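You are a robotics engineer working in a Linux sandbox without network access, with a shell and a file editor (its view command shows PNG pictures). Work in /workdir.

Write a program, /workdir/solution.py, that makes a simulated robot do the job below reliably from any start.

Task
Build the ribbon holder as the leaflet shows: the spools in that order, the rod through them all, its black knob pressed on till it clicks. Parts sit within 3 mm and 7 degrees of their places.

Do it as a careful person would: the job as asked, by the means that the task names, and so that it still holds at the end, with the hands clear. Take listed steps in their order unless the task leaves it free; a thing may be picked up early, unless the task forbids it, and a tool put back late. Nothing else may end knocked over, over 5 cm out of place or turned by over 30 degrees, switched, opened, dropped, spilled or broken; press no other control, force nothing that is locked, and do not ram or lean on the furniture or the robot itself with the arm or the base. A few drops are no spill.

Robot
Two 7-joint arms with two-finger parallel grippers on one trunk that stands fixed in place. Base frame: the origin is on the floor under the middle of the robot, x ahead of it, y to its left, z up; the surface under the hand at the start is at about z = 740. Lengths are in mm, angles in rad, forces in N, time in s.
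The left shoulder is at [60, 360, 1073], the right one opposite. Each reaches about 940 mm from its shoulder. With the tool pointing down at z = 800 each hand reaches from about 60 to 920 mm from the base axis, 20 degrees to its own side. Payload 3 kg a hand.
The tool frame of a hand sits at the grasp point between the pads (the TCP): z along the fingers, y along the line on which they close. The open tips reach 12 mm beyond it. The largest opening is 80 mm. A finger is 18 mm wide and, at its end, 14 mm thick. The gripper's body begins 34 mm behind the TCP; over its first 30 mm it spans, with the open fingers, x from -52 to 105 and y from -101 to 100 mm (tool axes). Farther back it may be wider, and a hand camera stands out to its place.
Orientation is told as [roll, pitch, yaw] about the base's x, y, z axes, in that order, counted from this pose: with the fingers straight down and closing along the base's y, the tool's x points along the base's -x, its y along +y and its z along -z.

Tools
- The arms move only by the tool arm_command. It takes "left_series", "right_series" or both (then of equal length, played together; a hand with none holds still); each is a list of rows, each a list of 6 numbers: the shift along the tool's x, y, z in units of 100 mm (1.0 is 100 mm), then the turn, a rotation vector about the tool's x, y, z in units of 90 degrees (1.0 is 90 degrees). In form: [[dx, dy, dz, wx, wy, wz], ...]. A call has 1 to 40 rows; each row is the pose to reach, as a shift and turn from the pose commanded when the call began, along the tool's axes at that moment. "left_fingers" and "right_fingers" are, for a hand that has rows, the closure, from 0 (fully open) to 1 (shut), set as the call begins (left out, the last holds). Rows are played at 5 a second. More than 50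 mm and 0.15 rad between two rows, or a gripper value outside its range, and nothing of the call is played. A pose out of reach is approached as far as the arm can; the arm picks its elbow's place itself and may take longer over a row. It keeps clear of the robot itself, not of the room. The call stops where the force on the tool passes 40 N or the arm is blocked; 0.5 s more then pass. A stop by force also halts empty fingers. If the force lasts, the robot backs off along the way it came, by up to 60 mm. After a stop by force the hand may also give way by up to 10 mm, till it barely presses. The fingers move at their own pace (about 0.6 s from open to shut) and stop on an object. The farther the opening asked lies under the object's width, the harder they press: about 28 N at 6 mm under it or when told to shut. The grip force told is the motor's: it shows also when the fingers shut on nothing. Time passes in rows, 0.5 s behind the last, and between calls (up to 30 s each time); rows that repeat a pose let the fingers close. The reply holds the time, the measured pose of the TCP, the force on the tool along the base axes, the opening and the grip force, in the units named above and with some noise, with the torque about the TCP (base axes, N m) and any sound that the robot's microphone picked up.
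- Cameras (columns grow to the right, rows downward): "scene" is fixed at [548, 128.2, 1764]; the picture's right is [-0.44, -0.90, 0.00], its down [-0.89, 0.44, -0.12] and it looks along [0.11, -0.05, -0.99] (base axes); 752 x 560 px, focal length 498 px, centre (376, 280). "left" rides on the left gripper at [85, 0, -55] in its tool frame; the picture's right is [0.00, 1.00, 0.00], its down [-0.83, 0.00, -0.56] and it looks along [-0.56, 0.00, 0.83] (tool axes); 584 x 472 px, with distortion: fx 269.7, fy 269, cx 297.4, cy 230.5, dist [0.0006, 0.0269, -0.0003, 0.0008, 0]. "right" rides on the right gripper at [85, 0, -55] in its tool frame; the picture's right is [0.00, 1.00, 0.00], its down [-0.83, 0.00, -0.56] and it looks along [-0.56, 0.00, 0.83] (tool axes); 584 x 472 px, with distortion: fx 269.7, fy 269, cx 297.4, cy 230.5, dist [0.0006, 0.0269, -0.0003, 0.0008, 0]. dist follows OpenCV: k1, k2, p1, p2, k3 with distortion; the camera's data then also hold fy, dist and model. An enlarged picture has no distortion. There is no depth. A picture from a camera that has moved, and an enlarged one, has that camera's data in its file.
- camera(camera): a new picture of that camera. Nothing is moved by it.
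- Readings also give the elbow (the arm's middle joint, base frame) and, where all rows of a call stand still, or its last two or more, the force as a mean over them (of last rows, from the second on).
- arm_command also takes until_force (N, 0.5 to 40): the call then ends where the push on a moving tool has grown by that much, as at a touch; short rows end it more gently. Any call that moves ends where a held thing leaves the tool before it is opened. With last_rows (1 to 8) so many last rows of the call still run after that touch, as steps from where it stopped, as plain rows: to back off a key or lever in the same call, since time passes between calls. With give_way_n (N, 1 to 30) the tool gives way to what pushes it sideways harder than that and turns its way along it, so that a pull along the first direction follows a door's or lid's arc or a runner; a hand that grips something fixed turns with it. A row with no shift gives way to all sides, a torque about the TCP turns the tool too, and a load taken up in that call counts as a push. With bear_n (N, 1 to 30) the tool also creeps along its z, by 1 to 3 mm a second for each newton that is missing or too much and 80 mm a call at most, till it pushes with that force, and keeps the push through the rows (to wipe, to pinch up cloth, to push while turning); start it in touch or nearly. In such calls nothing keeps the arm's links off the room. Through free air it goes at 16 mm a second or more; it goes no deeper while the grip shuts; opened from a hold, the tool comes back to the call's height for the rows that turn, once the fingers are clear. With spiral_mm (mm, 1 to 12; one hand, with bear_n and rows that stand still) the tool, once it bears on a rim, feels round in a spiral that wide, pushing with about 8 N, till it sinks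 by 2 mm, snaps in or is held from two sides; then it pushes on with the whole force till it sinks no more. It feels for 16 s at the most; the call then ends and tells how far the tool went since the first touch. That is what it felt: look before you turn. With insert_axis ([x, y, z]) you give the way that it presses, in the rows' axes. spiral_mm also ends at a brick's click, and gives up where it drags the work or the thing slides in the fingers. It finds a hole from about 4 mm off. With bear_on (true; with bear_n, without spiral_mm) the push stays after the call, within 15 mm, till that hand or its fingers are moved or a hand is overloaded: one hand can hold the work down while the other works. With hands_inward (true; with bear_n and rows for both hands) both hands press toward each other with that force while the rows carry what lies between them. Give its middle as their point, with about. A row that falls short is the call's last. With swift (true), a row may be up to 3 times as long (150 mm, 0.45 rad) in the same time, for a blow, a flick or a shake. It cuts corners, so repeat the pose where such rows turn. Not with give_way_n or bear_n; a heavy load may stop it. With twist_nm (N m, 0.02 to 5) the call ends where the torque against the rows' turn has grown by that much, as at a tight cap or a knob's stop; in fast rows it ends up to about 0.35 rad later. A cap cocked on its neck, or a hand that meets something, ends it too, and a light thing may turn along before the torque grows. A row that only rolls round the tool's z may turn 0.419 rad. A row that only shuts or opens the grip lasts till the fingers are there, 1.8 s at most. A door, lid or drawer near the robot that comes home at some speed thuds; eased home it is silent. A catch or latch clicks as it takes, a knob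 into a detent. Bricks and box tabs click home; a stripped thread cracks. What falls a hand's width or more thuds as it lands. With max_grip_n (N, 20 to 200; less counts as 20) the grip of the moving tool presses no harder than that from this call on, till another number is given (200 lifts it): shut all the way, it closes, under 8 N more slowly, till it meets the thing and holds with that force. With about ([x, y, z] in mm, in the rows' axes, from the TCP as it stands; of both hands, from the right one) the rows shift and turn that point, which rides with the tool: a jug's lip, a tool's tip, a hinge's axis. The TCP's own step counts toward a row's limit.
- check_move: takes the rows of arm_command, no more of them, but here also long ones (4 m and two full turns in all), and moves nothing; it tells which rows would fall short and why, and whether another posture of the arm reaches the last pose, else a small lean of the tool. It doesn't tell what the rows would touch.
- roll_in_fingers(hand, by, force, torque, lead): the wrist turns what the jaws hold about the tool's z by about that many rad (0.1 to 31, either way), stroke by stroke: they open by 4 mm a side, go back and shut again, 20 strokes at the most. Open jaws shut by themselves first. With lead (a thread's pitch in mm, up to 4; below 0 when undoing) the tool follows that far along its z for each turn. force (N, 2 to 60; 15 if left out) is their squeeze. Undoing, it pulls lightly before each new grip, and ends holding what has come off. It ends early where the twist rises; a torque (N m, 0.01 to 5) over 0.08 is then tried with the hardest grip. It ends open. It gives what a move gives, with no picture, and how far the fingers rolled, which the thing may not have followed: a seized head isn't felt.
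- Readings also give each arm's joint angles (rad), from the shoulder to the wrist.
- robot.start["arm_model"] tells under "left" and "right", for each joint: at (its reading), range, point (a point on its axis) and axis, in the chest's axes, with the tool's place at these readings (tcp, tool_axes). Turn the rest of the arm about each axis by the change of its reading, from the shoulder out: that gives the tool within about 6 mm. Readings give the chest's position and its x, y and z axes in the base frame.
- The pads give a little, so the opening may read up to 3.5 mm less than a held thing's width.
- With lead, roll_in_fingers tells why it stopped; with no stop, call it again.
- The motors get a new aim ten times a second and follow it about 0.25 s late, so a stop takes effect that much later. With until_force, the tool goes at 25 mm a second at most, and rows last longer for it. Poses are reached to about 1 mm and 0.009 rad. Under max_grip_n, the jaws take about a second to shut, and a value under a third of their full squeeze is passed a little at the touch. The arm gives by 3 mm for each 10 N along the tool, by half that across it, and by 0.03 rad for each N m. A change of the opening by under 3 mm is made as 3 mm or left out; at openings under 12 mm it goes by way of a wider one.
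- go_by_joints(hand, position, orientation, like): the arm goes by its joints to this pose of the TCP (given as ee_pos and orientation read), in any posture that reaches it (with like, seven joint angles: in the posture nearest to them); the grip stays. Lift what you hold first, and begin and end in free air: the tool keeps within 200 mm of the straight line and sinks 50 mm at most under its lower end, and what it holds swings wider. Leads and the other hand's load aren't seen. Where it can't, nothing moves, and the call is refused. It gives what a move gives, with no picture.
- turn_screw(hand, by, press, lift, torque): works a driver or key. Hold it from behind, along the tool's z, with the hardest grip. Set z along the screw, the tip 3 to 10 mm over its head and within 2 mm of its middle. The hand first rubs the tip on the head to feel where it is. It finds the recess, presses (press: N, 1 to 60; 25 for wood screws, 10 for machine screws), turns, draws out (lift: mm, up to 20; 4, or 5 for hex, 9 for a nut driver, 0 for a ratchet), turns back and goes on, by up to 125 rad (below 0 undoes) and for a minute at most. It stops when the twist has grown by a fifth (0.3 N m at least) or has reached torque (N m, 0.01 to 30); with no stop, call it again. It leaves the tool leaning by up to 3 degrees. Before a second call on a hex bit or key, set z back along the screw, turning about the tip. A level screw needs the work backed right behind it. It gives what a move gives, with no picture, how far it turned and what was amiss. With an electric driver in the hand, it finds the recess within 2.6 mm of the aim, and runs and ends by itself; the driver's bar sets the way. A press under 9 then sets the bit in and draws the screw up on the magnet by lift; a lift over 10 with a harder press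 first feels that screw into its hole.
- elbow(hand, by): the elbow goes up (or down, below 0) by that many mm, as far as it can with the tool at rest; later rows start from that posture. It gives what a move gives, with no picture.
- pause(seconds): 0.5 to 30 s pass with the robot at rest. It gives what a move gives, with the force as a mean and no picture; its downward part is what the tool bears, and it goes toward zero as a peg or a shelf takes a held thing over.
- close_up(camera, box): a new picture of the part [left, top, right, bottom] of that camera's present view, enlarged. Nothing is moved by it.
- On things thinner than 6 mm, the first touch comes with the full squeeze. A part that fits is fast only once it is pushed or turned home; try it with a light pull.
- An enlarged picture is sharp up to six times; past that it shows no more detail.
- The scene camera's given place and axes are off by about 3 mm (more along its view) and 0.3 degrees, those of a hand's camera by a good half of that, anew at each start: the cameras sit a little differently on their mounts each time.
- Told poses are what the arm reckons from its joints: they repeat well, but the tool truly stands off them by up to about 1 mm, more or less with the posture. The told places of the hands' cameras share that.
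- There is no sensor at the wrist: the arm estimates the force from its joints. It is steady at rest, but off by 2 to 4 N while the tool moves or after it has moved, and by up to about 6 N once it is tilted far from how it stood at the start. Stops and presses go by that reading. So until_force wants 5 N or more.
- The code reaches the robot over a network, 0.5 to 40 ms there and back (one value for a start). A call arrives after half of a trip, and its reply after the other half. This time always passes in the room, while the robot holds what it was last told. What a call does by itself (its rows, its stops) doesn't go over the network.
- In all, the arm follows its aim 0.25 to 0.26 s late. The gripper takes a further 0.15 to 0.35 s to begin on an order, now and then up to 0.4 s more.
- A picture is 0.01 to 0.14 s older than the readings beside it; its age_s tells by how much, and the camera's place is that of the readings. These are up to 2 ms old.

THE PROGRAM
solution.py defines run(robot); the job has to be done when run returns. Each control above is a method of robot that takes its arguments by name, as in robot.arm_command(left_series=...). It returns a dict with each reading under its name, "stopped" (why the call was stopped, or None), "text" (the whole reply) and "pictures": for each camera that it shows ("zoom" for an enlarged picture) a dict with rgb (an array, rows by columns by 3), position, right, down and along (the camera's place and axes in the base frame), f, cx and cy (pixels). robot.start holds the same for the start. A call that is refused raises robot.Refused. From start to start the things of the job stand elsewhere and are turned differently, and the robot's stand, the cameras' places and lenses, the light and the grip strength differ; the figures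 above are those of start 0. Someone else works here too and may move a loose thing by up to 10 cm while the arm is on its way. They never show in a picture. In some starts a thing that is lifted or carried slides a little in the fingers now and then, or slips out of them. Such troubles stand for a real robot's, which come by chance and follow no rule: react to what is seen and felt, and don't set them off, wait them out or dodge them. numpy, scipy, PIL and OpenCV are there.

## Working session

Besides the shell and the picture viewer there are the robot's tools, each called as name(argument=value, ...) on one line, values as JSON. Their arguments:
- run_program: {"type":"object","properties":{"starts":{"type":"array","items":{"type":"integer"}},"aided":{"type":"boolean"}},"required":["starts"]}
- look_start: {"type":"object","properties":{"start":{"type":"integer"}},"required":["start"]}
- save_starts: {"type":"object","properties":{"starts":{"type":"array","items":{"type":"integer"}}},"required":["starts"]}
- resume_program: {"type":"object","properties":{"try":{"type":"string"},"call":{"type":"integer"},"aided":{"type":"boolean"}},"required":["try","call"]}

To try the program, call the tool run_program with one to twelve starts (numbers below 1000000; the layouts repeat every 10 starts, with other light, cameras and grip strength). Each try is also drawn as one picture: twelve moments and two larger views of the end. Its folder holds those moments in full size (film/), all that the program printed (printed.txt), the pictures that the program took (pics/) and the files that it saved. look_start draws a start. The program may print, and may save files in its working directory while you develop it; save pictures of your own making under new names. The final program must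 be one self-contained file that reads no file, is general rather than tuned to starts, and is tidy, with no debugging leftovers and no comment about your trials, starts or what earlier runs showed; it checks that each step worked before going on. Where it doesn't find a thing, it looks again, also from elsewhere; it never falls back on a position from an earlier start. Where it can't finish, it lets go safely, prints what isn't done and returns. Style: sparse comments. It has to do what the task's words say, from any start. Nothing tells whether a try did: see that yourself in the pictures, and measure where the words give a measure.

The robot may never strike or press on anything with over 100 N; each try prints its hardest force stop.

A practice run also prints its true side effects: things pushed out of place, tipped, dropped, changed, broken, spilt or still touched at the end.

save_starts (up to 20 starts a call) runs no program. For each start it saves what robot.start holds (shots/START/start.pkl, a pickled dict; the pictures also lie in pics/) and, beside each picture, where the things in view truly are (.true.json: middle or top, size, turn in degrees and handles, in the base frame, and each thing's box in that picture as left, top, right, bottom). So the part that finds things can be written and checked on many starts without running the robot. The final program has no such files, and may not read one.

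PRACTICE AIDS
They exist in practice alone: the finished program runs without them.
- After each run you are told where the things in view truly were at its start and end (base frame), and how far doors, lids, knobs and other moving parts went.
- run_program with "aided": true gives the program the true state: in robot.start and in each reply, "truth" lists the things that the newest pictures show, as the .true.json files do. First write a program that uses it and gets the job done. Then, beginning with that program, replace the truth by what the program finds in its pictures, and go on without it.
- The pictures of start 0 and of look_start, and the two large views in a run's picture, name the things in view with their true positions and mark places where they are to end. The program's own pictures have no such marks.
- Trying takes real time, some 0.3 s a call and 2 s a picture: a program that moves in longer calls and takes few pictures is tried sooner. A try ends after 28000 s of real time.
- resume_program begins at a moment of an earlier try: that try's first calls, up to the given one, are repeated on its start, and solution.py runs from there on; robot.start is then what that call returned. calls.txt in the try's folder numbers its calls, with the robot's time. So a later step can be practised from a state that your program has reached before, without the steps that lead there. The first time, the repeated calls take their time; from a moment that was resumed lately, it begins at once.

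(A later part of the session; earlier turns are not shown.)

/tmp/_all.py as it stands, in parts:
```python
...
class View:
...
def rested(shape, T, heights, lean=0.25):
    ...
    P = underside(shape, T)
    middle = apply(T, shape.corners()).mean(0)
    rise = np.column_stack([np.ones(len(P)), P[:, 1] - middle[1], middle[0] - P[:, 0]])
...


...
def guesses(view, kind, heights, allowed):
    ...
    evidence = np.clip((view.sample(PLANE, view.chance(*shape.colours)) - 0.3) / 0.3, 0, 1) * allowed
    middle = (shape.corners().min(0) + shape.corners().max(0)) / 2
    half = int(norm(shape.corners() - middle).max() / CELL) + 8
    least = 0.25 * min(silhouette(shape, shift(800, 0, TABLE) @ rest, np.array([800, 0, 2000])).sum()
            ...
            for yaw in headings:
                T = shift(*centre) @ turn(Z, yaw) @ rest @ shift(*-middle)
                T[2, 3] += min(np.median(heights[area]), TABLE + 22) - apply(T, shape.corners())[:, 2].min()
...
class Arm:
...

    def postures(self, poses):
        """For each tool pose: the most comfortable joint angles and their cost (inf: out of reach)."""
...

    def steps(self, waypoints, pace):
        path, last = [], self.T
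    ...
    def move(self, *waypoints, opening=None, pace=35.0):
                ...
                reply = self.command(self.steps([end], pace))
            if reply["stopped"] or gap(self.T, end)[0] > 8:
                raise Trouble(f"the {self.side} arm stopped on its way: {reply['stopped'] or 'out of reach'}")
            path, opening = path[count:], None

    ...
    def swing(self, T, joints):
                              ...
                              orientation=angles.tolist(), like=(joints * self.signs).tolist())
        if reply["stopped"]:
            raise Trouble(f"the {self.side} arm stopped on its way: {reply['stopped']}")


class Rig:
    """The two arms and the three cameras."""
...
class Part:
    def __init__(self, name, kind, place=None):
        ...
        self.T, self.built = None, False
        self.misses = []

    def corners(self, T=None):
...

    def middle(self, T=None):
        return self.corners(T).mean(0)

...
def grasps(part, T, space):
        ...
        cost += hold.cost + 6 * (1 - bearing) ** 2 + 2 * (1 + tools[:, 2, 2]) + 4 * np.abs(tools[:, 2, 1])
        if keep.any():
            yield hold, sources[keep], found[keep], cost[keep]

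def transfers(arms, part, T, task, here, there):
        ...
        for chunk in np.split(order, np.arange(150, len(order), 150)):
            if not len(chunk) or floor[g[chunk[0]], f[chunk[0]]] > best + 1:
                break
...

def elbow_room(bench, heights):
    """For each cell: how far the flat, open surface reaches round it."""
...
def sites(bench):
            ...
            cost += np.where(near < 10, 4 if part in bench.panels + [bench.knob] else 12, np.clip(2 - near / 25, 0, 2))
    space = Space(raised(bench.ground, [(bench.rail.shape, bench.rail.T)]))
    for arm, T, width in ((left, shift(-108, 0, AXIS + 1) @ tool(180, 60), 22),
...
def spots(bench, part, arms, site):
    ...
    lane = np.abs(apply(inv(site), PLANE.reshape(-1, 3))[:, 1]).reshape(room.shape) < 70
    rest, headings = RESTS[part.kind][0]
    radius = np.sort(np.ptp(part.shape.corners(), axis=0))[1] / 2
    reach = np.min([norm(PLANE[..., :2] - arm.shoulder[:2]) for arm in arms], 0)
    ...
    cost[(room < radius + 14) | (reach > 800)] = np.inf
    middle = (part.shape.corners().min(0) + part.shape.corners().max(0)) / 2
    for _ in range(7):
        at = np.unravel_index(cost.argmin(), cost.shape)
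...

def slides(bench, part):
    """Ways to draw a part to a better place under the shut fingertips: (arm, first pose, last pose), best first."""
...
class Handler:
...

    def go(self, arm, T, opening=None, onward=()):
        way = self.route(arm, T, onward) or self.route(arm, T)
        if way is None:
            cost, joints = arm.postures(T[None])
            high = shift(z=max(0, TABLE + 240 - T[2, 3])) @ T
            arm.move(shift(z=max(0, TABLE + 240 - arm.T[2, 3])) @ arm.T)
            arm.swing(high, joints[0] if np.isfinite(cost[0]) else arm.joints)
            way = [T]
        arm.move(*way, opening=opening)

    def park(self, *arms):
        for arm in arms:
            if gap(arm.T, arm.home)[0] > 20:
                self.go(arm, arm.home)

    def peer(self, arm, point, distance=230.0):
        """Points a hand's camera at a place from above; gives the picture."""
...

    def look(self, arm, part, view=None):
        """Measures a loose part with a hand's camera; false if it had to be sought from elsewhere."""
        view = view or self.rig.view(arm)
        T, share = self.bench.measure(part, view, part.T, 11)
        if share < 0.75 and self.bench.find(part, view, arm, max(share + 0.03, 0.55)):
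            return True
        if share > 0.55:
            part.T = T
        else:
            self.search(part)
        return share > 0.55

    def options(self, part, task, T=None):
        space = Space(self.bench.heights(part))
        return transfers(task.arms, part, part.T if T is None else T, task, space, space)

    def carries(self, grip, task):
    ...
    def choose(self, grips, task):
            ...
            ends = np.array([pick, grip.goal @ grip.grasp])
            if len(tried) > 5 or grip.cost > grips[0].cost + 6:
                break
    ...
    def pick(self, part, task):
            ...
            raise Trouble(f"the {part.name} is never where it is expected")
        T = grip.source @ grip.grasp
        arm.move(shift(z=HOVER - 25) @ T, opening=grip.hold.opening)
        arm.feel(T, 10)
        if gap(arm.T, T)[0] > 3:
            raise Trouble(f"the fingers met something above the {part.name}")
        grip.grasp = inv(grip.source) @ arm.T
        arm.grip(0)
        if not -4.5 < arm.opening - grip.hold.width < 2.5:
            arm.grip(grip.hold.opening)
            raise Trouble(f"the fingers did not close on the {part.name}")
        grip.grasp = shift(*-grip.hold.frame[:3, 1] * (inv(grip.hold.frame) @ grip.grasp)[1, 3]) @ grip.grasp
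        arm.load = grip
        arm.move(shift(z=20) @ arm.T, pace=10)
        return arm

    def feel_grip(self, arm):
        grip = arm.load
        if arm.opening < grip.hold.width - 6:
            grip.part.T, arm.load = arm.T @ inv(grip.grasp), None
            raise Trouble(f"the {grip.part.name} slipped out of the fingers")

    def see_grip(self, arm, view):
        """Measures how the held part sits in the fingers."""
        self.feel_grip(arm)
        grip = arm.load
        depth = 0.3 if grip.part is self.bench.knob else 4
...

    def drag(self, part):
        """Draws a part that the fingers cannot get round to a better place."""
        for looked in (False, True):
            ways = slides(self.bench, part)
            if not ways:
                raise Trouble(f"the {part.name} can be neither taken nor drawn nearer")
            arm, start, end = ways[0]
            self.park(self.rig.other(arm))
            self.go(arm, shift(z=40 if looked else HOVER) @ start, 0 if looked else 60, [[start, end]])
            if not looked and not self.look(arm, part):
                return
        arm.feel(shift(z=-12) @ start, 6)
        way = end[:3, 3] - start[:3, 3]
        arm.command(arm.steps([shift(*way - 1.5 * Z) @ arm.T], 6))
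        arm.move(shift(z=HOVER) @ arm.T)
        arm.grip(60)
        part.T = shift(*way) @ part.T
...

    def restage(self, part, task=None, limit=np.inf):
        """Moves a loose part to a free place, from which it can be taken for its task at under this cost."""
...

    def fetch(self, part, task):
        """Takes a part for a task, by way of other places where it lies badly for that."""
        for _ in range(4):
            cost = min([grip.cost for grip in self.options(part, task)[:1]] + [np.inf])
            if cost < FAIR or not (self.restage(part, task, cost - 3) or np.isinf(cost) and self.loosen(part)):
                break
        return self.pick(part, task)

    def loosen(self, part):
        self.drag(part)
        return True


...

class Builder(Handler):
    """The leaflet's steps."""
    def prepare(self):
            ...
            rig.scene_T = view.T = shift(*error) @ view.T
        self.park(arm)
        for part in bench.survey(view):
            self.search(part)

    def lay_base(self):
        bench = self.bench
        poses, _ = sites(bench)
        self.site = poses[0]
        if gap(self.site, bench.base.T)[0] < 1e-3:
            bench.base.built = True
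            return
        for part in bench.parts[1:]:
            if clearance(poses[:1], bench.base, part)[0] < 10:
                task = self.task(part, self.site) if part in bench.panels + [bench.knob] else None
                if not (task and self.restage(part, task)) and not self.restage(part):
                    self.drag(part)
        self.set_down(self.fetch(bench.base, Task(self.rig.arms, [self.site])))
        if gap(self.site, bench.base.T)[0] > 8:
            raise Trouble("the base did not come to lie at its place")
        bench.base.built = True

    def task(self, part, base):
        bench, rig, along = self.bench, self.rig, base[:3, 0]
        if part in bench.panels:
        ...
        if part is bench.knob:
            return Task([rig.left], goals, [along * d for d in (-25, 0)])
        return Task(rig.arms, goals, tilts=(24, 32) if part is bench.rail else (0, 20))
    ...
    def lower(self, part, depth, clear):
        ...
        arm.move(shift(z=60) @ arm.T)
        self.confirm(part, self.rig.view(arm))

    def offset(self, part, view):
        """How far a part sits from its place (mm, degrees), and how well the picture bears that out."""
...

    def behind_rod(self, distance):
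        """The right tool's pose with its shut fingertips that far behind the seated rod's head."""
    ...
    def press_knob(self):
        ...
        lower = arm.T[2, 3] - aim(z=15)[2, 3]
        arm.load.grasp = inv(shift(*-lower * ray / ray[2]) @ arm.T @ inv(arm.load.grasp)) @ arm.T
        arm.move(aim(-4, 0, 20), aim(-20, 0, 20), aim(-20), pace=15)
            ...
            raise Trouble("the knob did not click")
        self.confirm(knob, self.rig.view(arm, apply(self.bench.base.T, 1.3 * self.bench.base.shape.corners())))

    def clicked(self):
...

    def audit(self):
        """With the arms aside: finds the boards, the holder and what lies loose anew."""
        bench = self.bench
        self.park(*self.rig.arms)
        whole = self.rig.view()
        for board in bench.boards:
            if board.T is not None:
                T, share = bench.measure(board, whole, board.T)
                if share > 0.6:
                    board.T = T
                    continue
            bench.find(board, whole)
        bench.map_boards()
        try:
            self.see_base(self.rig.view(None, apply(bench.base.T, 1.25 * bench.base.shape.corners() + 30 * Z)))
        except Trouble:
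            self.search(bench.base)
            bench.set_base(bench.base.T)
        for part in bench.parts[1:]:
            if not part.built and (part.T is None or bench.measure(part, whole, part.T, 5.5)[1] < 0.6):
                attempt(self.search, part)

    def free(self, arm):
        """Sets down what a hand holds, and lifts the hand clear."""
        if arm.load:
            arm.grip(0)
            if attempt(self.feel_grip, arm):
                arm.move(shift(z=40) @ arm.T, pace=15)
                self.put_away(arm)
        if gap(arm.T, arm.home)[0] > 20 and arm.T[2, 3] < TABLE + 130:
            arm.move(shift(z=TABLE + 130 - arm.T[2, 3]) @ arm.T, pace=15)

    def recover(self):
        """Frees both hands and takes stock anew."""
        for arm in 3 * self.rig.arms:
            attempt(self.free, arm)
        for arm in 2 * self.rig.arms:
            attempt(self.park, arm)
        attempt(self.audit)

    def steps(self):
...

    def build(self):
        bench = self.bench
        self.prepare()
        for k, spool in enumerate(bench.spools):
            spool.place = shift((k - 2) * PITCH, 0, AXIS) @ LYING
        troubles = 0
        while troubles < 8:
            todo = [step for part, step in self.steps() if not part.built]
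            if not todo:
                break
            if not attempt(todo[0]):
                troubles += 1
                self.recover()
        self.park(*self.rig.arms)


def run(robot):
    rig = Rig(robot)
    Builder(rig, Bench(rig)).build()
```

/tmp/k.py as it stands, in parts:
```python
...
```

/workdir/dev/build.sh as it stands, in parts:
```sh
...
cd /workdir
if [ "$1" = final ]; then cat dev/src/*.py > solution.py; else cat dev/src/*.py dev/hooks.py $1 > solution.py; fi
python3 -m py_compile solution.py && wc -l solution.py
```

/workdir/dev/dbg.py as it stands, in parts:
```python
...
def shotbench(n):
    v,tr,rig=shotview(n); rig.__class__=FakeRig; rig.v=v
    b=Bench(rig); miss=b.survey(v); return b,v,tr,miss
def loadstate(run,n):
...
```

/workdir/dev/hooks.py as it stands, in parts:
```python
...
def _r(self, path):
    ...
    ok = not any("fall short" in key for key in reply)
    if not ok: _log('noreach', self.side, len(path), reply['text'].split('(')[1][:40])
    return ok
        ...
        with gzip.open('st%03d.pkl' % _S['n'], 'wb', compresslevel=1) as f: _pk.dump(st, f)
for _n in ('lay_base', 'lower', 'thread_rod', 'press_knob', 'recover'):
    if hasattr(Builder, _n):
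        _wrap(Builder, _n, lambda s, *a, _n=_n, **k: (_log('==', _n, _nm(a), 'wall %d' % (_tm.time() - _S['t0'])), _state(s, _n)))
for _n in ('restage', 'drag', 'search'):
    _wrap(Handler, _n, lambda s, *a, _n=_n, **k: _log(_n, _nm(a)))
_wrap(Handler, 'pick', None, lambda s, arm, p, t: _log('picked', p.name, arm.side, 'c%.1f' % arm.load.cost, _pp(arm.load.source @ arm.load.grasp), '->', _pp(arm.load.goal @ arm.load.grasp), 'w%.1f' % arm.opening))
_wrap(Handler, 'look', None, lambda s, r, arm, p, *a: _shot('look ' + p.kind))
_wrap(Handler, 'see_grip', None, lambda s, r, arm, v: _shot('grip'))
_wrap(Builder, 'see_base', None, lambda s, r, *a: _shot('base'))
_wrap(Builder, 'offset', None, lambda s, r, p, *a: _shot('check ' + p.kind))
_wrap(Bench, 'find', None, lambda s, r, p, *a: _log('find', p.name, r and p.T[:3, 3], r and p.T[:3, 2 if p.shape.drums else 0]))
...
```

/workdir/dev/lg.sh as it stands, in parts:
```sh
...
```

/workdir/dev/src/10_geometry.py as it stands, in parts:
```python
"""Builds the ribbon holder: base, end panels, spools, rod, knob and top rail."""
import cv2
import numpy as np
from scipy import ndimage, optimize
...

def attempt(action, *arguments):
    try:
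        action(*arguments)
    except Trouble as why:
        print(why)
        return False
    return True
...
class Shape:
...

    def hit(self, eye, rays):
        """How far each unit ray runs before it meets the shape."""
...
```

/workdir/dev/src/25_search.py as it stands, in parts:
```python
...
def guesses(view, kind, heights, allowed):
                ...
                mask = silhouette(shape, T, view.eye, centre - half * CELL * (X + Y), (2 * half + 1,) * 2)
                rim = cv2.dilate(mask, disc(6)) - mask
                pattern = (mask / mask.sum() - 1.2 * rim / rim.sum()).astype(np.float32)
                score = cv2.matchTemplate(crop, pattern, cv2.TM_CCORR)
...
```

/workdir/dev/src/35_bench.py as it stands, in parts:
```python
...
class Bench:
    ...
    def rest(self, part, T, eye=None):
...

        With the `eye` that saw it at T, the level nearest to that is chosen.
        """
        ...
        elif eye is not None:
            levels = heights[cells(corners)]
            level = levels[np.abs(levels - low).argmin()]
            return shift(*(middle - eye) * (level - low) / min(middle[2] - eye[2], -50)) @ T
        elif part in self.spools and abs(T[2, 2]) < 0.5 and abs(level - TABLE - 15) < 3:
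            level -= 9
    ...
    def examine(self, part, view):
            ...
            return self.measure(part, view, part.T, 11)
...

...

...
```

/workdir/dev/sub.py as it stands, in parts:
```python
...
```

View /tmp/a.png

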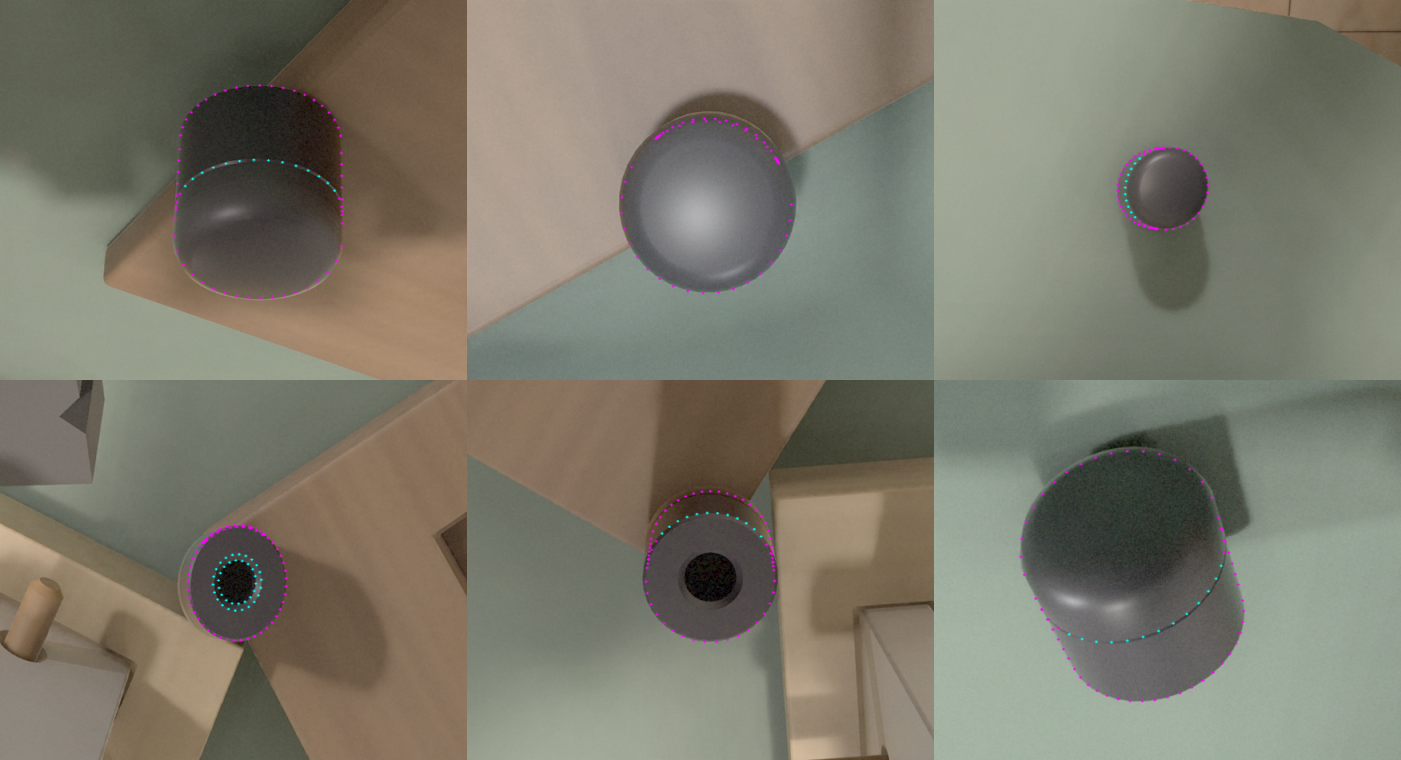

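```bash
cd /workdir; python3 - <<'E'
exec(open('dev/sub.py').read())
cut('35','''        others, found = self.things(part), []
        poses = [shift(*part.T''','    def refine(','''        others, found = self.things(part), []
        for rest, yaw in ((rest, yaw) for rest, yaws in RESTS["knob"] for yaw in yaws):
            T = shift(*part.T[:3, 3]) @ turn(Z, yaw) @ rest
            for reach in (8, 2):
                T = fit(alone(part.shape), T, [view], np.array([8, 8, 8, 3, 3, 15]), others, reach)[0]
            score = crispness(view, part.shape, T, others)
            if rest[2, 2] < -0.9:
                score += 0.15 if shows_hole(view, T) else -0.15
            found.append((score, aligned(T, Z, rest[:3, 2] if abs(rest[2, 2]) > 0.9 else T[:3, 2] * (X + Y))))
        return self.measure(part, view, max(found, key=lambda f: f[0])[1], 4)

''')
sub('35','''            levels = heights[cells(corners)]
            level = levels[np.abs(levels - low).argmin()]
            return shift(*(middle - eye) * (level - low) / min(middle[2] - eye[2], -50)) @ T
''','''            levels = np.unique(heights[cells(corners)].round())
            steps = np.outer(levels - low, (middle - eye) / min(middle[2] - eye[2], -50))
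            under = heights[cells((corners + middle) / 2 + steps[:, None])].max(1)
            return shift(*steps[np.argmin(np.abs(levels - low) + 2 * np.abs(under - levels))]) @ T
''')
sub('35',"With the `eye` that saw it at T, the level nearest to that is chosen.","With the `eye` that saw it at T, it is moved along the line of sight.")
sub('35','def ruler_in_front(','''def shows_hole(view, T):
    hole, face = (view.sample(apply(T, Shape().ring(0, radius, -10).points)[None]).mean() for radius in (2, 8))
    return hole < 0.6 * face


def ruler_in_front(''')
sub('25','''                pattern = (mask''','''                pattern = (mask''')
sub('25','''                rim = cv2.dilate(mask, disc(6)) - mask
                pattern = (mask / mask.sum() - 1.2 * rim / rim.sum()).astype(np.float32)''','''                rim = cv2.dilate(mask, disc(6)) - mask
                pattern = (mask / max(mask.sum(), 1) - 1.2 * rim / max(rim.sum(), 1)).astype(np.float32)''')
E
python3 /tmp/k.py
```

```text
263 1.3s [ 644.94 -293.54  757.71] [-0.01  0.01  1.  ] 0.7203760290375991 [ 569.21 -216.62  836.35] 1211.9
293 1.3s [ 644.9  -292.26  755.85] [0.03 0.   1.  ] 0.8491525423728814 [ 658.39 -299.79  925.  ] 1617.6
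578 1.2s [590.46 362.52 749.92] [-0.  0.  1.] 0.9456936824008444 [ 587.83  282.68 1121.9 ] 1609.8
619 1.4s [651.29 279.94 762.32] [ 0.14 -0.2  -0.97] 0.86875 [ 593.    359.1  1098.53] 1626.0
639 1.4s [649.55 278.34 758.32] [ 0.06  0.04 -1.  ] 0.853125 [719.05 296.05 972.39] 1607.1
401 1.3s [608.88 118.54 751.01] [-0.27  0.96  0.  ] 0.881831294092637 [609.46 217.71 836.45] 1406.8
```

```bash
cd /workdir; sed -n '/press_knob/,$p' runs/028_start103/log.txt | sed 's/  */ /g' | cut -c1-130 | uniq -f1 -c | head -62
```

```text
      1 256 == press_knob wall 570
      1 263 find knob [ 648.3 -295.3 754.7] [-0. -0. 1.]
      1 263 look knob 0.79 [ 647.4 -294. 754.8] moved [ 7.4 -2. -5.8] [ 1.9 0.9 12.2]
      1 266 feel left free short [-0.8 1.6 -2.9] F [-1.8 1. 0.6]
      1 266 TROUBLE in pick the fingers met something above the knob
      1 266 == recover wall 606
      1 273 base 0.96 [692.9 72.5 749.7] moved [-0.5 2.8 -1.3] [-0. -0. 0.1]
      1 273 == press_knob wall 621
      1 273 restage knob 
      1 277 look knob 0.89 [ 649.5 -293.8 750. ] moved [ 5.9 -0.1 -0. ] [-0. -0. -0.]
      1 277 TROUBLE in pick there is no way to take the knob
      1 277 == recover wall 646
      1 282 base 0.97 [692.9 72.4 749.7] moved [ 0. -0.1 -1.3] [-0. -0. 0.]
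      1 282 == press_knob wall 656
      1 282 restage knob 
      1 282 drag knob
      1 285 look knob 0.86 [ 641.6 -292.4 750.1] moved [-1.1 0.4 0.1] [ 0. 0. -0.]
      1 288 feel right hit short [-0.2 -0.5 15.5] F [-0.2 -0.7 1.7]
      1 293 find knob [ 643.8 -293.3 750. ] [ 0. -0. 1.]
      1 293 look knob 0.81 [ 645.7 -289.3 750.9] moved [-0. -0.1 -0.1] [ 0. -0. 0.2]
      1 293 restage knob 
      1 294 noreach right 18 row 3: joint 3, 7 at its end 
      1 295 noreach right 4 row 3: joint 3, 7 at its end 
      1 296 noreach right 19 row 4: joint 3, 7 at its end 
      1 297 noreach right 5 row 4: joint 3, 7 at its end 
      1 298 noreach right 19 row 3: joint 1, 3 at its end 
      1 299 noreach right 5 row 3: joint 1, 3 at its end 
      1 300 noreach right 27 row 17: joint 2, 5 at its end 
      1 302 noreach right 28 row 17: joint 5 at its end 
      1 303 noreach right 28 row 16: joint 7 at its end 
      1 304 noreach right 10 row 3: joint 3, 7 at its end 
      1 305 noreach right 4 row 3: joint 3, 7 at its end 
      1 306 noreach right 11 row 4: joint 3, 7 at its end 
      1 307 noreach right 5 row 4: joint 3, 7 at its end 
      1 308 noreach right 11 row 3: joint 1, 3 at its end 
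      1 309 noreach right 5 row 3: joint 1, 3 at its end 
      1 310 noreach right 19 row 16: joint 3, 7 at its end 
      1 312 noreach right 20 row 16: joint 7 at its end 
      1 314 noreach right 10 row 3: joint 3, 7 at its end 
      1 315 noreach right 4 row 3: joint 3, 7 at its end 
      1 316 noreach right 11 row 4: joint 3, 7 at its end 
      1 317 noreach right 5 row 4: joint 3, 7 at its end 
      1 318 noreach right 11 row 3: joint 1, 3 at its end 
      1 319 noreach right 5 row 3: joint 1, 3 at its end 
      1 320 noreach right 19 row 16: joint 3, 7 at its end 
      1 322 noreach right 20 row 16: joint 7 at its end 
      1 326 look knob 0.90 [ 643.2 -294.6 754.9] moved [-0.6 -1.3 4.9] [ 1. 5.5 -0. ]
      1 328 feel right free short [-0. -0.6 -0.8] F [0.8 0.1 0.4]
      1 330 picked knob right c5.1 [ 640.8 -294.5 763.9] y179.8 t28.7 -> [616.5 -50. 762.2] y149.8 t36.3 w21.0
      2 331 noreach right 3 row 2: joint 5, 6 at its end 
      1 333 TROUBLE in restage the right arm stopped on its way: out of reach
      1 333 == recover wall 763
      1 340 noreach right 8 row 1: joint 7 at its end 
      2 341 noreach right 9 row 1: joint 7 at its end 
      1 343 noreach right 10 row 1: joint 7 at its end 
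      1 344 noreach right 8 row 1: joint 7 at its end 
      2 345 noreach right 9 row 1: joint 7 at its end 
      1 347 noreach right 10 row 1: joint 7 at its end 
      1 349 noreach right 8 row 1: joint 7 at its end 
      2 350 noreach right 9 row 1: joint 7 at its end 
      1 352 noreach right 10 row 1: joint 7 at its end 
      1 353 noreach right 8 row 1: joint 7 at its end 
```

```bash
cd /workdir; grep -c SWING runs/028*/log.txt | tr '\n' ' '; python3 - <<'E'
exec(open('dev/sub.py').read())
sub('10','''def attempt(''','''class OutOfReach(Trouble):
    """An arm fell short without touching anything."""


def attempt(''')
sub('30','''            if reply["stopped"] or gap(self.T, end)[0] > 8:
                raise Trouble(f"the {self.side} arm stopped on its way: {reply['stopped'] or 'out of reach'}")
''','''            if reply["stopped"]:
                raise Trouble(f"the {self.side} arm stopped on its way: {reply['stopped']}")
            if gap(self.T, end)[0] > 8 or gap(self.T, end)[1] > 5:
                raise OutOfReach(f"the {self.side} arm fell short")
''')
sub('30','''    def postures(self, poses):''','''    def stretch(self, poses):
        """By how much each tool pose lies beyond the arm's easy reach."""
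        z = poses[..., :3, 2]
        wrist = poses[..., :3, 3] - HAND * z - self.shoulder
        return np.maximum(np.hypot(np.sum(wrist * z, -1), norm(np.cross(wrist, z)) - WRIST_SET) - 685, 0)

    def postures(self, poses):''')
sub('35','''        self.misses = []
''','''        self.inspected, self.misses = None, []
''')
sub('40','''        if keep.any():
            yield hold''','''        for miss in part.misses:
            cost += 3 * (norm(tools[:, :3, 3] - miss[:3, 3]) < 15) * np.maximum(1 - gap_angles(miss, tools) / 30, 0)
        if keep.any():
            yield hold''')
sub('40','floor[g[chunk[0]], f[chunk[0]]] > best + 1:','floor[g[chunk[0]], f[chunk[0]]] > best + 2:')
sub('45','''    rest, headings = RESTS[part.kind][0]
''','''    rest, headings = RESTS[part.kind][int(part is bench.knob and part.T[2, 2] < -0.5)]
''')
cut('45','def slides(',None,'''def awkwardness(bench, part, poses, space):
    """For each pose of a part: how far the arms are from getting their fingers round it."""
    best = np.full(len(poses), np.inf)
    for hold in HOLDS[part.kind][:5:2]:
        tools = (np.array(spins(part.kind, part.T))[::3, None] @ hold.frame @ SWEEP[1::14]).reshape(-1, 4, 4)
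        found = inv(part.T) @ tools[(-tools[:, 2, 2] > STEEPEST) & (np.abs(tools[:, 2, 1]) < 0.55)]
        for k, T in enumerate(poses if len(found) else []):
            tools = T @ found
            rise = space.judge(tools, hold.width, hold.opening)[0]
            tools[:, 2, 3] += rise
            stretch = np.min([arm.stretch(tools) for arm in bench.rig.arms], 0)
            best[k] = min(best[k], np.min(stretch / 3 + 12 * (1 - hold.bearing(inv(T) @ tools)) + rise / 5))
    return best


def fingertip_poses(part, arm, space):
    """Poses with the shut fingertips on top of a part, and their costs."""
    middle = part.middle()
    away = unit((middle - arm.shoulder) * (X + Y))
    size = np.sort(np.ptp(part.shape.corners(), axis=0))[1] / 2
    poses = np.array([shift(*(middle - away * size * back)[:2], TABLE) @ tool(heading(away) + 180 + yaw, tilt)
                      @ shift(-9, 0, -12) for back in (0, 0.3, 0.6) for tilt in (20, 30, 40, 48) for yaw in (-25, 0, 25)])
    poses[:, 2, 3] += 1.8 - space.above(poses, finger_points(0, 0))[0]
    return poses, arm.postures(poses)[0] + space.judge(poses, 0, 0)[0] * 5 + np.repeat([0, 1, 3], 12)


def slides(bench, part):
    """The best stroke that draws a part to a better place: the arm, its path, and where the part will lie."""
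    heights, under, middle = bench.heights(part), underside(part.shape, part.T), part.middle()
    space, eroded = Space(heights), ndimage.grey_erosion(heights, 2)
    inside = morph(bench.top, cv2.MORPH_ERODE, 16)

    def stroke(way, spin, t):
        return shift(*middle + t * way) @ turn(Z, t * spin) @ shift(*-middle)

    def free(way, spin):
        swept = cells(np.array([apply(stroke(way, FOLLOWS * spin, t), under) for t in np.linspace(0.1, 1, 10)]))
        return inside[swept].all() and all(np.all(level[swept] <= np.maximum(under[:, 2] + 3, level[cells(under)]))
                                           for level in (heights, space.wide))

    strokes = [(turn(Z, a)[:3, 0] * length, spin) for length in (25, 50, 80, 120) for a in np.arange(0, 360, 22.5)
               for spin in (0, -30, 30)]
    strokes = [(way, spin) for way, spin in strokes if free(way, spin)]
    results = [stroke(way, FOLLOWS * spin, 1) @ part.T for way, spin in strokes]
    results = np.array([rested(part.shape, T, eroded) if part.shape.boxes else T for T in results])
    costs = awkwardness(bench, part, results, space) + [norm(way) / 60 + abs(spin) / 40 for way, spin in strokes]
    best = (np.inf, None)
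    for arm in bench.rig.arms:
        starts, first = fingertip_poses(part, arm, Space(bench.heights()))
        for k in np.argsort(costs)[:25]:
            ends = stroke(*strokes[k], 1) @ starts
            total = costs[k] + (first + arm.postures(ends)[0]) / 6 + space.judge(ends, 0, 0)[0]
            if total.min() < best[0]:
                path = [stroke(*strokes[k], t) @ starts[total.argmin()] for t in (0, 0.5, 1)]
                best = total.min(), (arm, path, results[k])
    if best[1] is None:
        raise Trouble(f"the {part.name} can be neither taken nor drawn nearer")
    return best[1]
''')
sub('45','''def elbow_room(''','''FOLLOWS = 0.75  # the share of the fingertips' turn that a part under them makes


def elbow_room(''')
cut('50','    def go(self','    def park(','''    def go(self, arm, T, opening=None, onward=()):
        way = self.route(arm, T, onward) or self.route(arm, T)
        try:
            if way:
                return arm.move(*way, opening=opening)
        except OutOfReach as why:
            print(why)
        cost, joints = arm.postures(T[None])
        with suppress(OutOfReach):
            arm.move(shift(z=max(0, TABLE + 240 - arm.T[2, 3])) @ arm.T)
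        if arm.T[2, 3] < TABLE + 150:
            raise Trouble(f"the {arm.side} arm has no room to change its posture")
        arm.swing(shift(z=max(0, TABLE + 240 - T[2, 3])) @ T, joints[0] if np.isfinite(cost[0]) else arm.joints)
        arm.move(T, opening=opening)

''')
sub('10','import cv2\n','from contextlib import suppress\n\nimport cv2\n')
cut('50','    def look(self','    def options(','''    def look(self, arm, part, view=None):
        """Measures a loose part with a hand's camera; false if it had to be sought from elsewhere."""
        bench = self.bench
        view = view or self.rig.view(arm)
        bench.refine(view, part)
        for _ in range(2):
            T, share = bench.examine(part, bench.close_up(arm, part.corners()) if part is bench.knob else view)
            if share > 0.75 or not bench.find(part, view, arm, max(share + 0.03, 0.55)):
                break
        if share > 0.55:
            part.T = part.inspected = T
        else:
            self.search(part)
        return share > 0.55

''')
sub('50','if len(tried) > 5 or grip.cost > grips[0].cost + 6:','if len(tried) > 7 or grip.cost > grips[0].cost + 8:')
cut('50','''        T = grip.source @ grip.grasp
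        arm.move(shift(z=HOVER - 25)''','''        grip.grasp = shift(*-grip.hold''','''        T = grip.source @ grip.grasp
        part.misses.append(T)
        arm.move(shift(z=HOVER - 25) @ T, opening=grip.hold.opening)
        arm.feel(T, 10)
        grip.grasp = inv(grip.source) @ arm.T
        if gap(arm.T, T)[0] > 6 or grip.hold.bearing(grip.grasp) < 0.2:
            raise Trouble(f"the fingers met something above the {part.name}")
        arm.grip(0)
        if not (-1.9 if part is self.bench.knob else -4.5) < arm.opening - grip.hold.width < 2.9:
            arm.grip(grip.hold.opening)
            raise Trouble(f"the fingers did not close on the {part.name}")
        part.misses.pop()
''')
cut('50','    def drag(self','    def restage(','''    def drag(self, part):
        """Draws a part that the fingers cannot get round to a better place, once it has been seen from near."""
        arm, path, result = slides(self.bench, part)
        self.park(self.rig.other(arm))
        self.go(arm, shift(z=HOVER) @ path[0], 60, [path])
        if part.T is part.inspected:
            arm.move(shift(z=25) @ path[0], opening=0)
            arm.feel(shift(z=-9) @ path[0], 6)
            if gap(arm.T, path[0])[0] < 7:
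                arm.bear(arm.steps([T @ inv(path[0]) @ arm.T for T in path[1:]], 5), -Z, 10)
                part.T = result
            arm.move(shift(z=HOVER) @ arm.T)
            arm.grip(60)
        self.look(arm, part)

''')
cut('50','    def fetch(',None,'''    def fetch(self, part, task):
        """Takes a part for a task, by way of other places where it lies badly for that."""
        for _ in range(8):
            cost = min([grip.cost for grip in self.options(part, task)[:1]] + [np.inf])
            if cost < FAIR:
                break
            if not self.restage(part, task, cost - 3):
                if np.isfinite(cost):
                    break
                self.drag(part)
        return self.pick(part, task)
''')
cut('60','''        self.park(arm)
        for part in bench.survey''','    def task(','''        self.park(arm)
        bench.map_table(view)
        for group in (bench.boards, [bench.rail, *bench.panels, *bench.spools, bench.rod, bench.knob]):
            for part in [part for part in group if not bench.find(part, view)]:
                attempt(self.search, part)
            bench.map_boards()
        bench.map_cradles()

    def lay_base(self):
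        bench = self.bench
        self.site = sites(bench)[0][0]
        if gap(self.site, bench.base.T)[0] > 1e-3:
            for part in 6 * bench.loose():
                if part.T is not None and clearance(self.site[None], bench.base, part)[0] < 10:
                    task = self.task(part, self.site) if part in bench.panels + [bench.knob] else None
                    if not (task and self.restage(part, task)) and not self.restage(part):
                        self.drag(part)
            self.set_down(self.fetch(bench.base, Task(self.rig.arms, [self.site])))
        if gap(self.site, bench.base.T)[0] > 8:
            raise Trouble("the base did not come to lie at its place")
        bench.base.built = True

''')
sub('60','return Task([rig.left], goals, [along * d for d in (-25, 0)])','return Task([rig.left], goals, [along * d for d in (-25, 0)], (40, 62), 0.25)')
sub('60','''arm.load.grasp = inv(shift(*-lower * ray / ray[2])''','''arm.load.grasp = inv(shift(*-lower * ray / min(ray[2], -0.5))''')
sub('45','''    space = Space(raised(bench.ground, [(bench.rail.shape, bench.rail.T)]))''','''    space = Space(raised(bench.ground, bench.things(bench.base, *bench.panels, *bench.spools, bench.rod, bench.knob)))''')
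sub('dbg.py','miss=b.survey(v); return',"b.map_table(v); miss=[p for p in [b.base]+b.boards if not b.find(p,v)]; b.map_boards(); miss+=[p for p in [b.rail,*b.panels,*b.spools,b.rod,b.knob] if not b.find(p,v)]; b.map_cradles(); return")
E
cat > /tmp/s.py <<'E'
exec(open('dev/dbg.py').read())
for run,n in (('28_107',78),('28_109',39),('28_101',97)):
    B,b,rig=loadstate(run,n)
    p=max(b.panels,key=lambda p:p.T[0,3]*(not p.built)); print(run,pp(p.T))
    for k in range(5):
        t=time.time()
        task=B.task(p,b.base.T); o=B.options(p,task)
        anyg=[ (h,len(c)) for h,s,f,c in grasps(p,p.T,Space(b.heights(p)))]
        aw=awkwardness(b,p,p.T[None],Space(b.heights(p)))
        print('  opts',[desc(g) for g in o[:1]],'awk',aw)
        if o or aw[0]<2.5: break
        arm,path,res=slides(b,p); print('  ',arm.side,ft(path[0]),'>',ft(path[-1]),pp(res),'%.1fs'%(time.time()-t)); p.T=res
E
python3 /tmp/s.py
```

```text
runs/028_start101/log.txt:1 runs/028_start102/log.txt:0 runs/028_start103/log.txt:0 runs/028_start104/log.txt:0 runs/028_start105/log.txt:0 runs/028_start106/log.txt:0 runs/028_start107/log.txt:0 runs/028_start108/log.txt:0 runs/028_start109/log.txt:0 28_107 [ 885.21 -296.88  753.09] [ -9.88   5.57 -73.01]
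  opts [] awk [25.72]
   right 878,-307,778 y158 t19 > 895,-331,778 y-171 t19 [ 897.33 -317.58  751.68] [ -5.68   5.88 -50.09] 0.8s
  opts [] awk [9.72]
   right 894,-324,775 y157 t29 > 893,-411,775 y-172 t29 [ 893.39 -402.51  750.98] [ -1.94   5.81 -27.21] 0.8s
  opts [] awk [1.55]
28_109 [ 919.09 -215.44  746.  ] [ 0.   -0.   87.46]
  opts [] awk [96.91]
   right 905,-195,768 y165 t40 > 785,-195,768 y165 t40 [ 799.09 -215.44  746.  ] [ 0.    0.   87.46] 0.9s
  opts ['r9.2(800,-190,756 y87 t28 > 629,-214,820 y89 t-61)'] awk [0.46]
28_101 [ 935.8  -266.04  746.  ] [   0.     0.  -121.4]
  opts [] awk [21.61]
   right 913,-274,768 y160 t40 > 802,-228,768 y160 t40 [ 824.94 -220.12  746.  ] [   0.     0.  -121.4] 0.8s
  opts ['r4.5(816,-233,756 y-121 t44 > 629,-37,809 y89 t-46)'] awk [0.46]
```

```bash
cd /workdir; python3 - <<'E'
exec(open('dev/sub.py').read())
sub('10','''    except Trouble as why:
        print(why)
        return False''','''    except Exception as why:
        print(f"{type(why).__name__}: {why}")
        return False''')
sub('50','''bench.examine(part, bench.close_up(arm, part.corners()) if part is bench.knob else view)''','''bench.examine(part, bench.close_up(arm, part.surroundings(8)) if part is bench.knob else view)''')
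sub('35','''    def middle(self, T=None):''','''    def surroundings(self, margin):
        corners = self.shape.corners()
        return apply(self.T, corners + margin * np.sign(corners))

    def middle(self, T=None):''')
sub('50','''        arm.load = grip
        arm.move(shift(z=20) @ arm.T, pace=10)
        return arm
''','''        arm.load = grip
        self.withdraw(arm)
        return arm

    def withdraw(self, arm):
        """Lifts the held part; a rod or a knob that is engaged is first drawn off along the holder."""
        bench, part = self.bench, arm.load.part
        if part in (bench.rod, bench.knob):
            x, y, z = (inv(bench.base.T) @ arm.T @ inv(arm.load.grasp))[:3, 3]
            way = 305 - x if part is bench.rod else -122 - x
            if np.hypot(y, z - AXIS) < 12 and (0 < way < 215 if part is bench.rod else -28 < way < 0):
                arm.move(shift(*bench.base.T[:3, 0] * way) @ arm.T, pace=10)
        arm.move(shift(z=20) @ arm.T, pace=10)
''')
sub('50','''        for _ in range(8):
            cost = min(''','''        if part.T is None:
            self.search(part)
        for _ in range(8):
            cost = min(''')
sub('50','''    def drag(self, part):''','''    def dump(self, arm):
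        """Lowers the held part where it is till it touches, and lets go."""
        if arm.load:
            arm.feel(shift(z=TABLE - arm.T[2, 3]) @ arm.T, 7)
            self.let_go(arm)
            arm.move(shift(z=HOVER) @ arm.T)

    def drag(self, part):''')
cut('60','    def offset(','    def behind_rod(','''    def seated(self, part, view):
        """Whether a picture shows a part in its place."""
        prior = self.bench.base.T @ part.place
        T, share = fit(alone(part.shape), prior, [view], np.array([3, 3, 3, 4, 4, 4]), self.bench.things(part), 5.5)
        error, ray = (T - prior)[:3, 3], unit(prior[:3, 3] - view.eye)
        turned = gap(T, prior)[1] if part.shape.boxes else angle(T[:3, 2], prior[:3, 2])
        return norm(error - 0.6 * (error @ ray) * ray) < 2.8 and turned < 6 and share > 0.45

    def confirm(self, part, arm):
        """Checks a part that was just put in, from where the hand is and else from above."""
        part.T = self.bench.base.T @ part.place
        for look in (self.rig.view, lambda arm: self.peer(arm, part.middle())):
            view = look(arm)
            if attempt(self.see_base, view) and self.seated(part, view):
                part.built, part.T = True, self.bench.base.T @ part.place
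                return
        raise Trouble(f"the {part.name} does not sit in its place")

    def thread_rod(self):
        bench, rod = self.bench, self.bench.rod
        arm, aim = self.take(rod)
        self.go(arm, aim(215, 0, 25), onward=[[aim(205), aim(17)]])
        self.sight(arm)
        for _ in range(3):
            arm.move(aim(210), pace=15)
            for _ in range(2):
                self.sight(arm, apply(bench.base.T, [(SLOT, -50, -10), (SLOT, 50, 90)]))
                arm.settle(aim(200))
            arm.feel(aim(17), 9)
            self.feel_grip(arm)
            if gap(arm.T, aim(17))[0] > 4:
                arm.worm(-bench.base.T[:3, 0], 9, 2)
                arm.feel(shift(*(aim(17) - arm.T)[:3, 3] @ bench.base.T[:3, 0] * bench.base.T[:3, 0]) @ arm.T, 9)
                self.feel_grip(arm)
            if (arm.T - aim(17))[:3, 3] @ bench.base.T[:3, 0] < 4:
                break
        else:
            raise Trouble("the rod does not go through")
        self.let_go(arm)
        rod.built, rod.T = True, bench.base.T @ rod.place
        arm.move(self.behind_rod(32))
        arm.grip(0)
        arm.feel(self.behind_rod(-4), 7, 3)

''')
sub('60','self.confirm(part, self.rig.view(arm))','self.confirm(part, arm)')
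sub('60','''        self.confirm(knob, self.rig.view(arm, apply(self.bench.base.T, 1.3 * self.bench.base.shape.corners())))
''','')
cut('60','    def audit(','    def steps(','''    def audit(self):
        """With the arms aside: finds the boards, the holder and what lies loose anew."""
        bench = self.bench
        self.park(*self.rig.arms)
        whole = self.rig.view()
        for board in bench.boards:
            T, share = (None, 0) if board.T is None else bench.measure(board, whole, board.T)
            if share > 0.6:
                board.T = T
            else:
                bench.find(board, whole)
        bench.map_boards()
        if not attempt(self.see_base, bench.close_up(None, bench.base.surroundings(20))):
            self.search(bench.base)
            bench.set_base(bench.base.T)
        if bench.base.built and not bench.mounted():
            bench.base.built = gap(self.site, bench.base.T)[0] < 15
        for part in bench.loose():
            if part.T is None or bench.measure(part, whole, part.T, 5.5)[1] < 0.6:
                attempt(self.search, part)
        for part in bench.mounted() if not bench.rod.built else []:
            T = part.T
            if bench.find(part, whole, least=0.7) and gap(T, part.T)[0] > 20:
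                part.built = False
            else:
                part.T = T

    def free(self, arm):
        """Sets down what a hand holds, and lifts the hand clear."""
        if arm.load:
            arm.grip(0)
            if attempt(self.feel_grip, arm):
                self.withdraw(arm)
                self.put_away(arm)
        if gap(arm.T, arm.home)[0] > 20 and arm.T[2, 3] < TABLE + 130:
            arm.move(shift(z=TABLE + 130 - arm.T[2, 3]) @ arm.T, pace=15)

    def clear_hands(self):
        for arm in self.rig.arms:
            if not any(attempt(self.free, arm) for _ in range(3)):
                attempt(self.dump, arm)
        for arm in 2 * self.rig.arms:
            attempt(self.park, arm)

''')
cut('60','    def build(',None,'''    def build(self):
        bench = self.bench
        for k, spool in enumerate(bench.spools):
            spool.place = shift((k - 2) * PITCH, 0, AXIS) @ LYING
        if any(attempt(self.prepare) for _ in range(2)):
            for _ in range(TRIES):
                if all(part.built or attempt(step) for part, step in self.steps()):
                    break
                self.clear_hands()
                attempt(self.audit)
        self.clear_hands()
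        undone = [part.name for part in bench.parts if not part.built]
        print("Not in place: " + ", ".join(undone) if undone else "The ribbon holder is built.")


def run(robot):
    rig = Rig(robot)
    Builder(rig, Bench(rig)).build()
''')
sub('60','class Builder(','TRIES = 14\n\n\nclass Builder(')
# hooks
sub('hooks.py',"'press_knob', 'recover'","'press_knob', 'clear_hands'")
sub('hooks.py',"_wrap(Builder, 'offset', None, lambda s, r, p, *a: _shot('check ' + p.kind))","_wrap(Builder, 'seated', None, lambda s, r, p, *a: _shot('check %s %s' % (p.kind, r)))")
sub('hooks.py',"_wrap(Handler, 'look', None, lambda s, r, arm, p, *a: _shot('look ' + p.kind))","""def _ex(s, r, p, view):
    _S['last'] = (alone(p.shape), r[0], r[1], view, s.things(p), p.T); _shot('look ' + p.kind)
_wrap(Bench, 'examine', None, _ex)
_wrap(Arm, 'bear', None, lambda s, r, path, *a, **k: k or _log('stroke', _pp(path[0]), _pp(path[-1]), 'end', _d(s.T, path[-1])))
_wrap(Rig, 'squeeze', None, lambda s, r, f: _log('squeeze', f, s.left.T[:3, 3], s.right.T[:3, 3], s.left.read('wrist_force'), s.right.read('wrist_force')))
def attempt(action, *arguments):
    try: action(*arguments)
    except Trouble as why:
        if not getattr(why, 'told', 0): _log('TROUBLE', why)
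        return False
    except Exception:
        _log('CRASH', _tb.format_exc()[-600:]); print('CRASH'); return False
    return True""")
sub('hooks.py',"for _n in ('restage', 'drag', 'search'):","for _n in ('restage', 'drag', 'search', 'put_away', 'dump'):")
sub('hooks.py',"_log('noreach', self.side, len(path), reply['text'].split('(')[1][:40])","_log('noreach', self.side, len(path), (reply['text'] + '(').split('(')[1][:40])")
E
cat > /tmp/s.py <<'E'
exec(open('dev/dbg.py').read())
for n in range(101,111):
    t=time.time(); b,v,tr,miss=shotbench(n)
    err=[]
    for p in b.boards+b.parts:
        if p.T is None: continue
        c=[norm((np.array(x['centre'])-p.middle())[:2]) for x in tr if KIND.get(x['name'],x['name']).endswith(p.kind) or (p in b.spools and 'spool' in x['name'] and 'rod' not in x['name'])]
        err.append('%s %.0f'%(p.kind[:4],min(c+[999])))
    print(n,'%.0fs'%(time.time()-t),[p.name for p in miss],' '.join(err))
E
python3 /tmp/s.py; dev/build.sh
```

```text
101 18s [] part 3 reel 999 base 2 pane 17 pane 13 red 1 yell 1 gree 1 blue 1 pink 1 rod 24 knob 3 rail 4
102 17s [] part 4 reel 2 base 3 pane 14 pane 16 red 2 yell 2 gree 2 blue 2 pink 2 rod 16 knob 5 rail 4
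103 17s [] part 5 reel 6 base 6 pane 10 pane 17 red 6 yell 6 gree 7 blue 7 pink 6 rod 32 knob 6 rail 6
104 19s [] part 3 reel 2 base 2 pane 15 pane 16 red 2 yell 2 gree 1 blue 2 pink 2 rod 28 knob 2 rail 15
105 19s [] part 8 reel 8 base 8 pane 24 pane 9 red 8 yell 8 gree 7 blue 8 pink 8 rod 691 knob 8 rail 9
106 15s [] part 7 reel 5 base 5 pane 15 pane 15 red 4 yell 5 gree 5 blue 4 pink 6 rod 25 knob 4 rail 7
107 19s [] part 3 reel 3 base 2 pane 18 pane 15 red 2 yell 3 gree 3 blue 3 pink 3 rod 26 knob 1 rail 2
108 17s [] part 5 reel 8 base 7 pane 18 pane 14 red 8 yell 9 gree 9 blue 9 pink 9 rod 19 knob 4 rail 6
109 18s [] part 5 reel 999 base 6 pane 11 pane 19 red 7 yell 6 gree 6 blue 5 pink 4 rod 32 knob 7 rail 5
110 17s [] part 5 reel 4 base 5 pane 12 pane 16 red 3 yell 4 gree 3 blue 4 pink 3 rod 32 knob 4 rail 6
2016 solution.py
```

```bash
cd /workdir; python3 - <<'E'
exec(open('dev/sub.py').read())
sub('10','''    def hit(self''','''    def middle(self):
        return (self.corners().min(0) + self.corners().max(0)) / 2

    def hit(self''')
sub('25','middle = apply(T, shape.corners()).mean(0)','middle = apply(T, shape.middle())')
sub('25','    middle = (shape.corners().min(0) + shape.corners().max(0)) / 2\n','    middle = shape.middle()\n')
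sub('45','    middle = (part.shape.corners().min(0) + part.shape.corners().max(0)) / 2\n','')
sub('45','@ rest @ shift(*-middle)','@ rest @ shift(*-part.shape.middle())')
sub('35','return self.corners(T).mean(0)','return apply(self.T if T is None else T, self.shape.middle())')
E
cat > /tmp/s.py <<'E'
exec(open('dev/dbg.py').read())
b,v,tr,miss=shotbench(105)
print(pp(b.rod.T), b.measure(b.rod,v,b.rod.T)[1]); print([(x['name'],x['centre']) for x in tr])
sheet([draw(v,[(p.shape,p.T) for p in b.boards+b.parts if p.T is not None],scale=1.5)],1)
E
python3 /tmp/s.py; dev/lg.sh 28_105 | head -30
```

```text
[1216.8   228.89  751.02] [-170.82  -84.27 -114.53] 0.7286749100062732
[('ribbon holder base', [783.0, -45.0, 751.0]), ('satin ribbon spool', [795.0, 148.0, 771.0]), ('satin ribbon spool', [705.0, 231.0, 771.0]), ('satin ribbon spool', [795.0, 258.0, 771.0]), ('satin ribbon spool', [705.0, 175.0, 771.0]), ('satin ribbon spool', [795.0, 203.0, 771.0]), ('end panel', [608.0, -25.0, 746.0]), ('end panel', [757.0, -229.0, 754.0]), ('spool rod', [769.0, -379.0, 764.0]), ('top rail', [741.0, -309.0, 754.0]), ('rod knob', [645.0, -196.0, 758.0]), ('reel board', [750.0, 203.0, 747.0]), ('holder parts board', [768.0, -304.0, 752.0]), ('yellow t-shirt', [772.0, -573.0, 762.0])]
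 4 find base [790.2 -48.4 751.4] [0.7 0.7 0. ]
 10 find parts board [ 769.4 -304. 744.6] [ 1. 0. -0.]
 11 find reel board [750.1 202.5 748.2] [1. 0. 0.]
 12 find base [783.7 -45.3 751.3] [0.7 0.7 0. ]
 13 find top rail [ 742.2 -309. 754.7] [ 1. 0. -0.]
 14 find first panel [608.4 -25.9 746. ] [-0.7 0.8 0. ]
 15 find second panel [ 758. -228.8 754.5] [ 1. -0.2 -0. ]
 16 find red spool [794.7 147. 772.2] [ 0. -1. -0.]
 17 find yellow spool [704.7 229.6 771.5] [ 0. -1. -0.]
 18 find green spool [794.4 257. 771.7] [ 0. -1. -0.]
 19 find blue spool [704.8 173.8 771.8] [ 0. -1. -0.]
 20 find pink spool [794.6 202. 771.9] [ 0. -1. -0.]
 21 find rod [ 673.6 -379.5 764. ] [ 1. 0. -0.]
 22 find knob [ 648.7 -194. 750. ] [ 0. -0. 1.]
 22 mounts ['[0.8 0.6 0.4] [ 0. 0. -0.]', '[-1.5 1.4 1.9] [ 0. 0. -0.]']
 22 == lay_base wall 92
 22 restage first panel 
 30 picked first panel right c0.7 [598.7 -14.4 754.6] y-49.3 t7.9 -> [ 702. -496.1 755.1] y90.1 t7.9 w47.1
 35 feel right hit short [0.9 0.6 9.3] F [1.3 0.7 3.3]
 38 find first panel False False
 46 picked base right c0.8 [782.5 -44.4 765. ] y137.9 t20.1 -> [631. -20. 765.4] y0.1 t19.9 w34.6
 51 feel right hit short [ 0.5 -0.2 3.8] F [ 1.5 0. -0.3]
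 54 == lower first panel wall 269
 60 feel right hit short [ 0.1 -0.8 5.5] F [1.1 1.6 6. ]
 60 TROUBLE in pick the fingers met something above the first panel
 60 == recover wall 312
 66 == lower first panel wall 340
 72 feel right hit short [ 0.6 -1.1 5.2] F [1.4 0. 5.4]
 72 TROUBLE in pick the fingers met something above the first panel
 72 == recover wall 372
```

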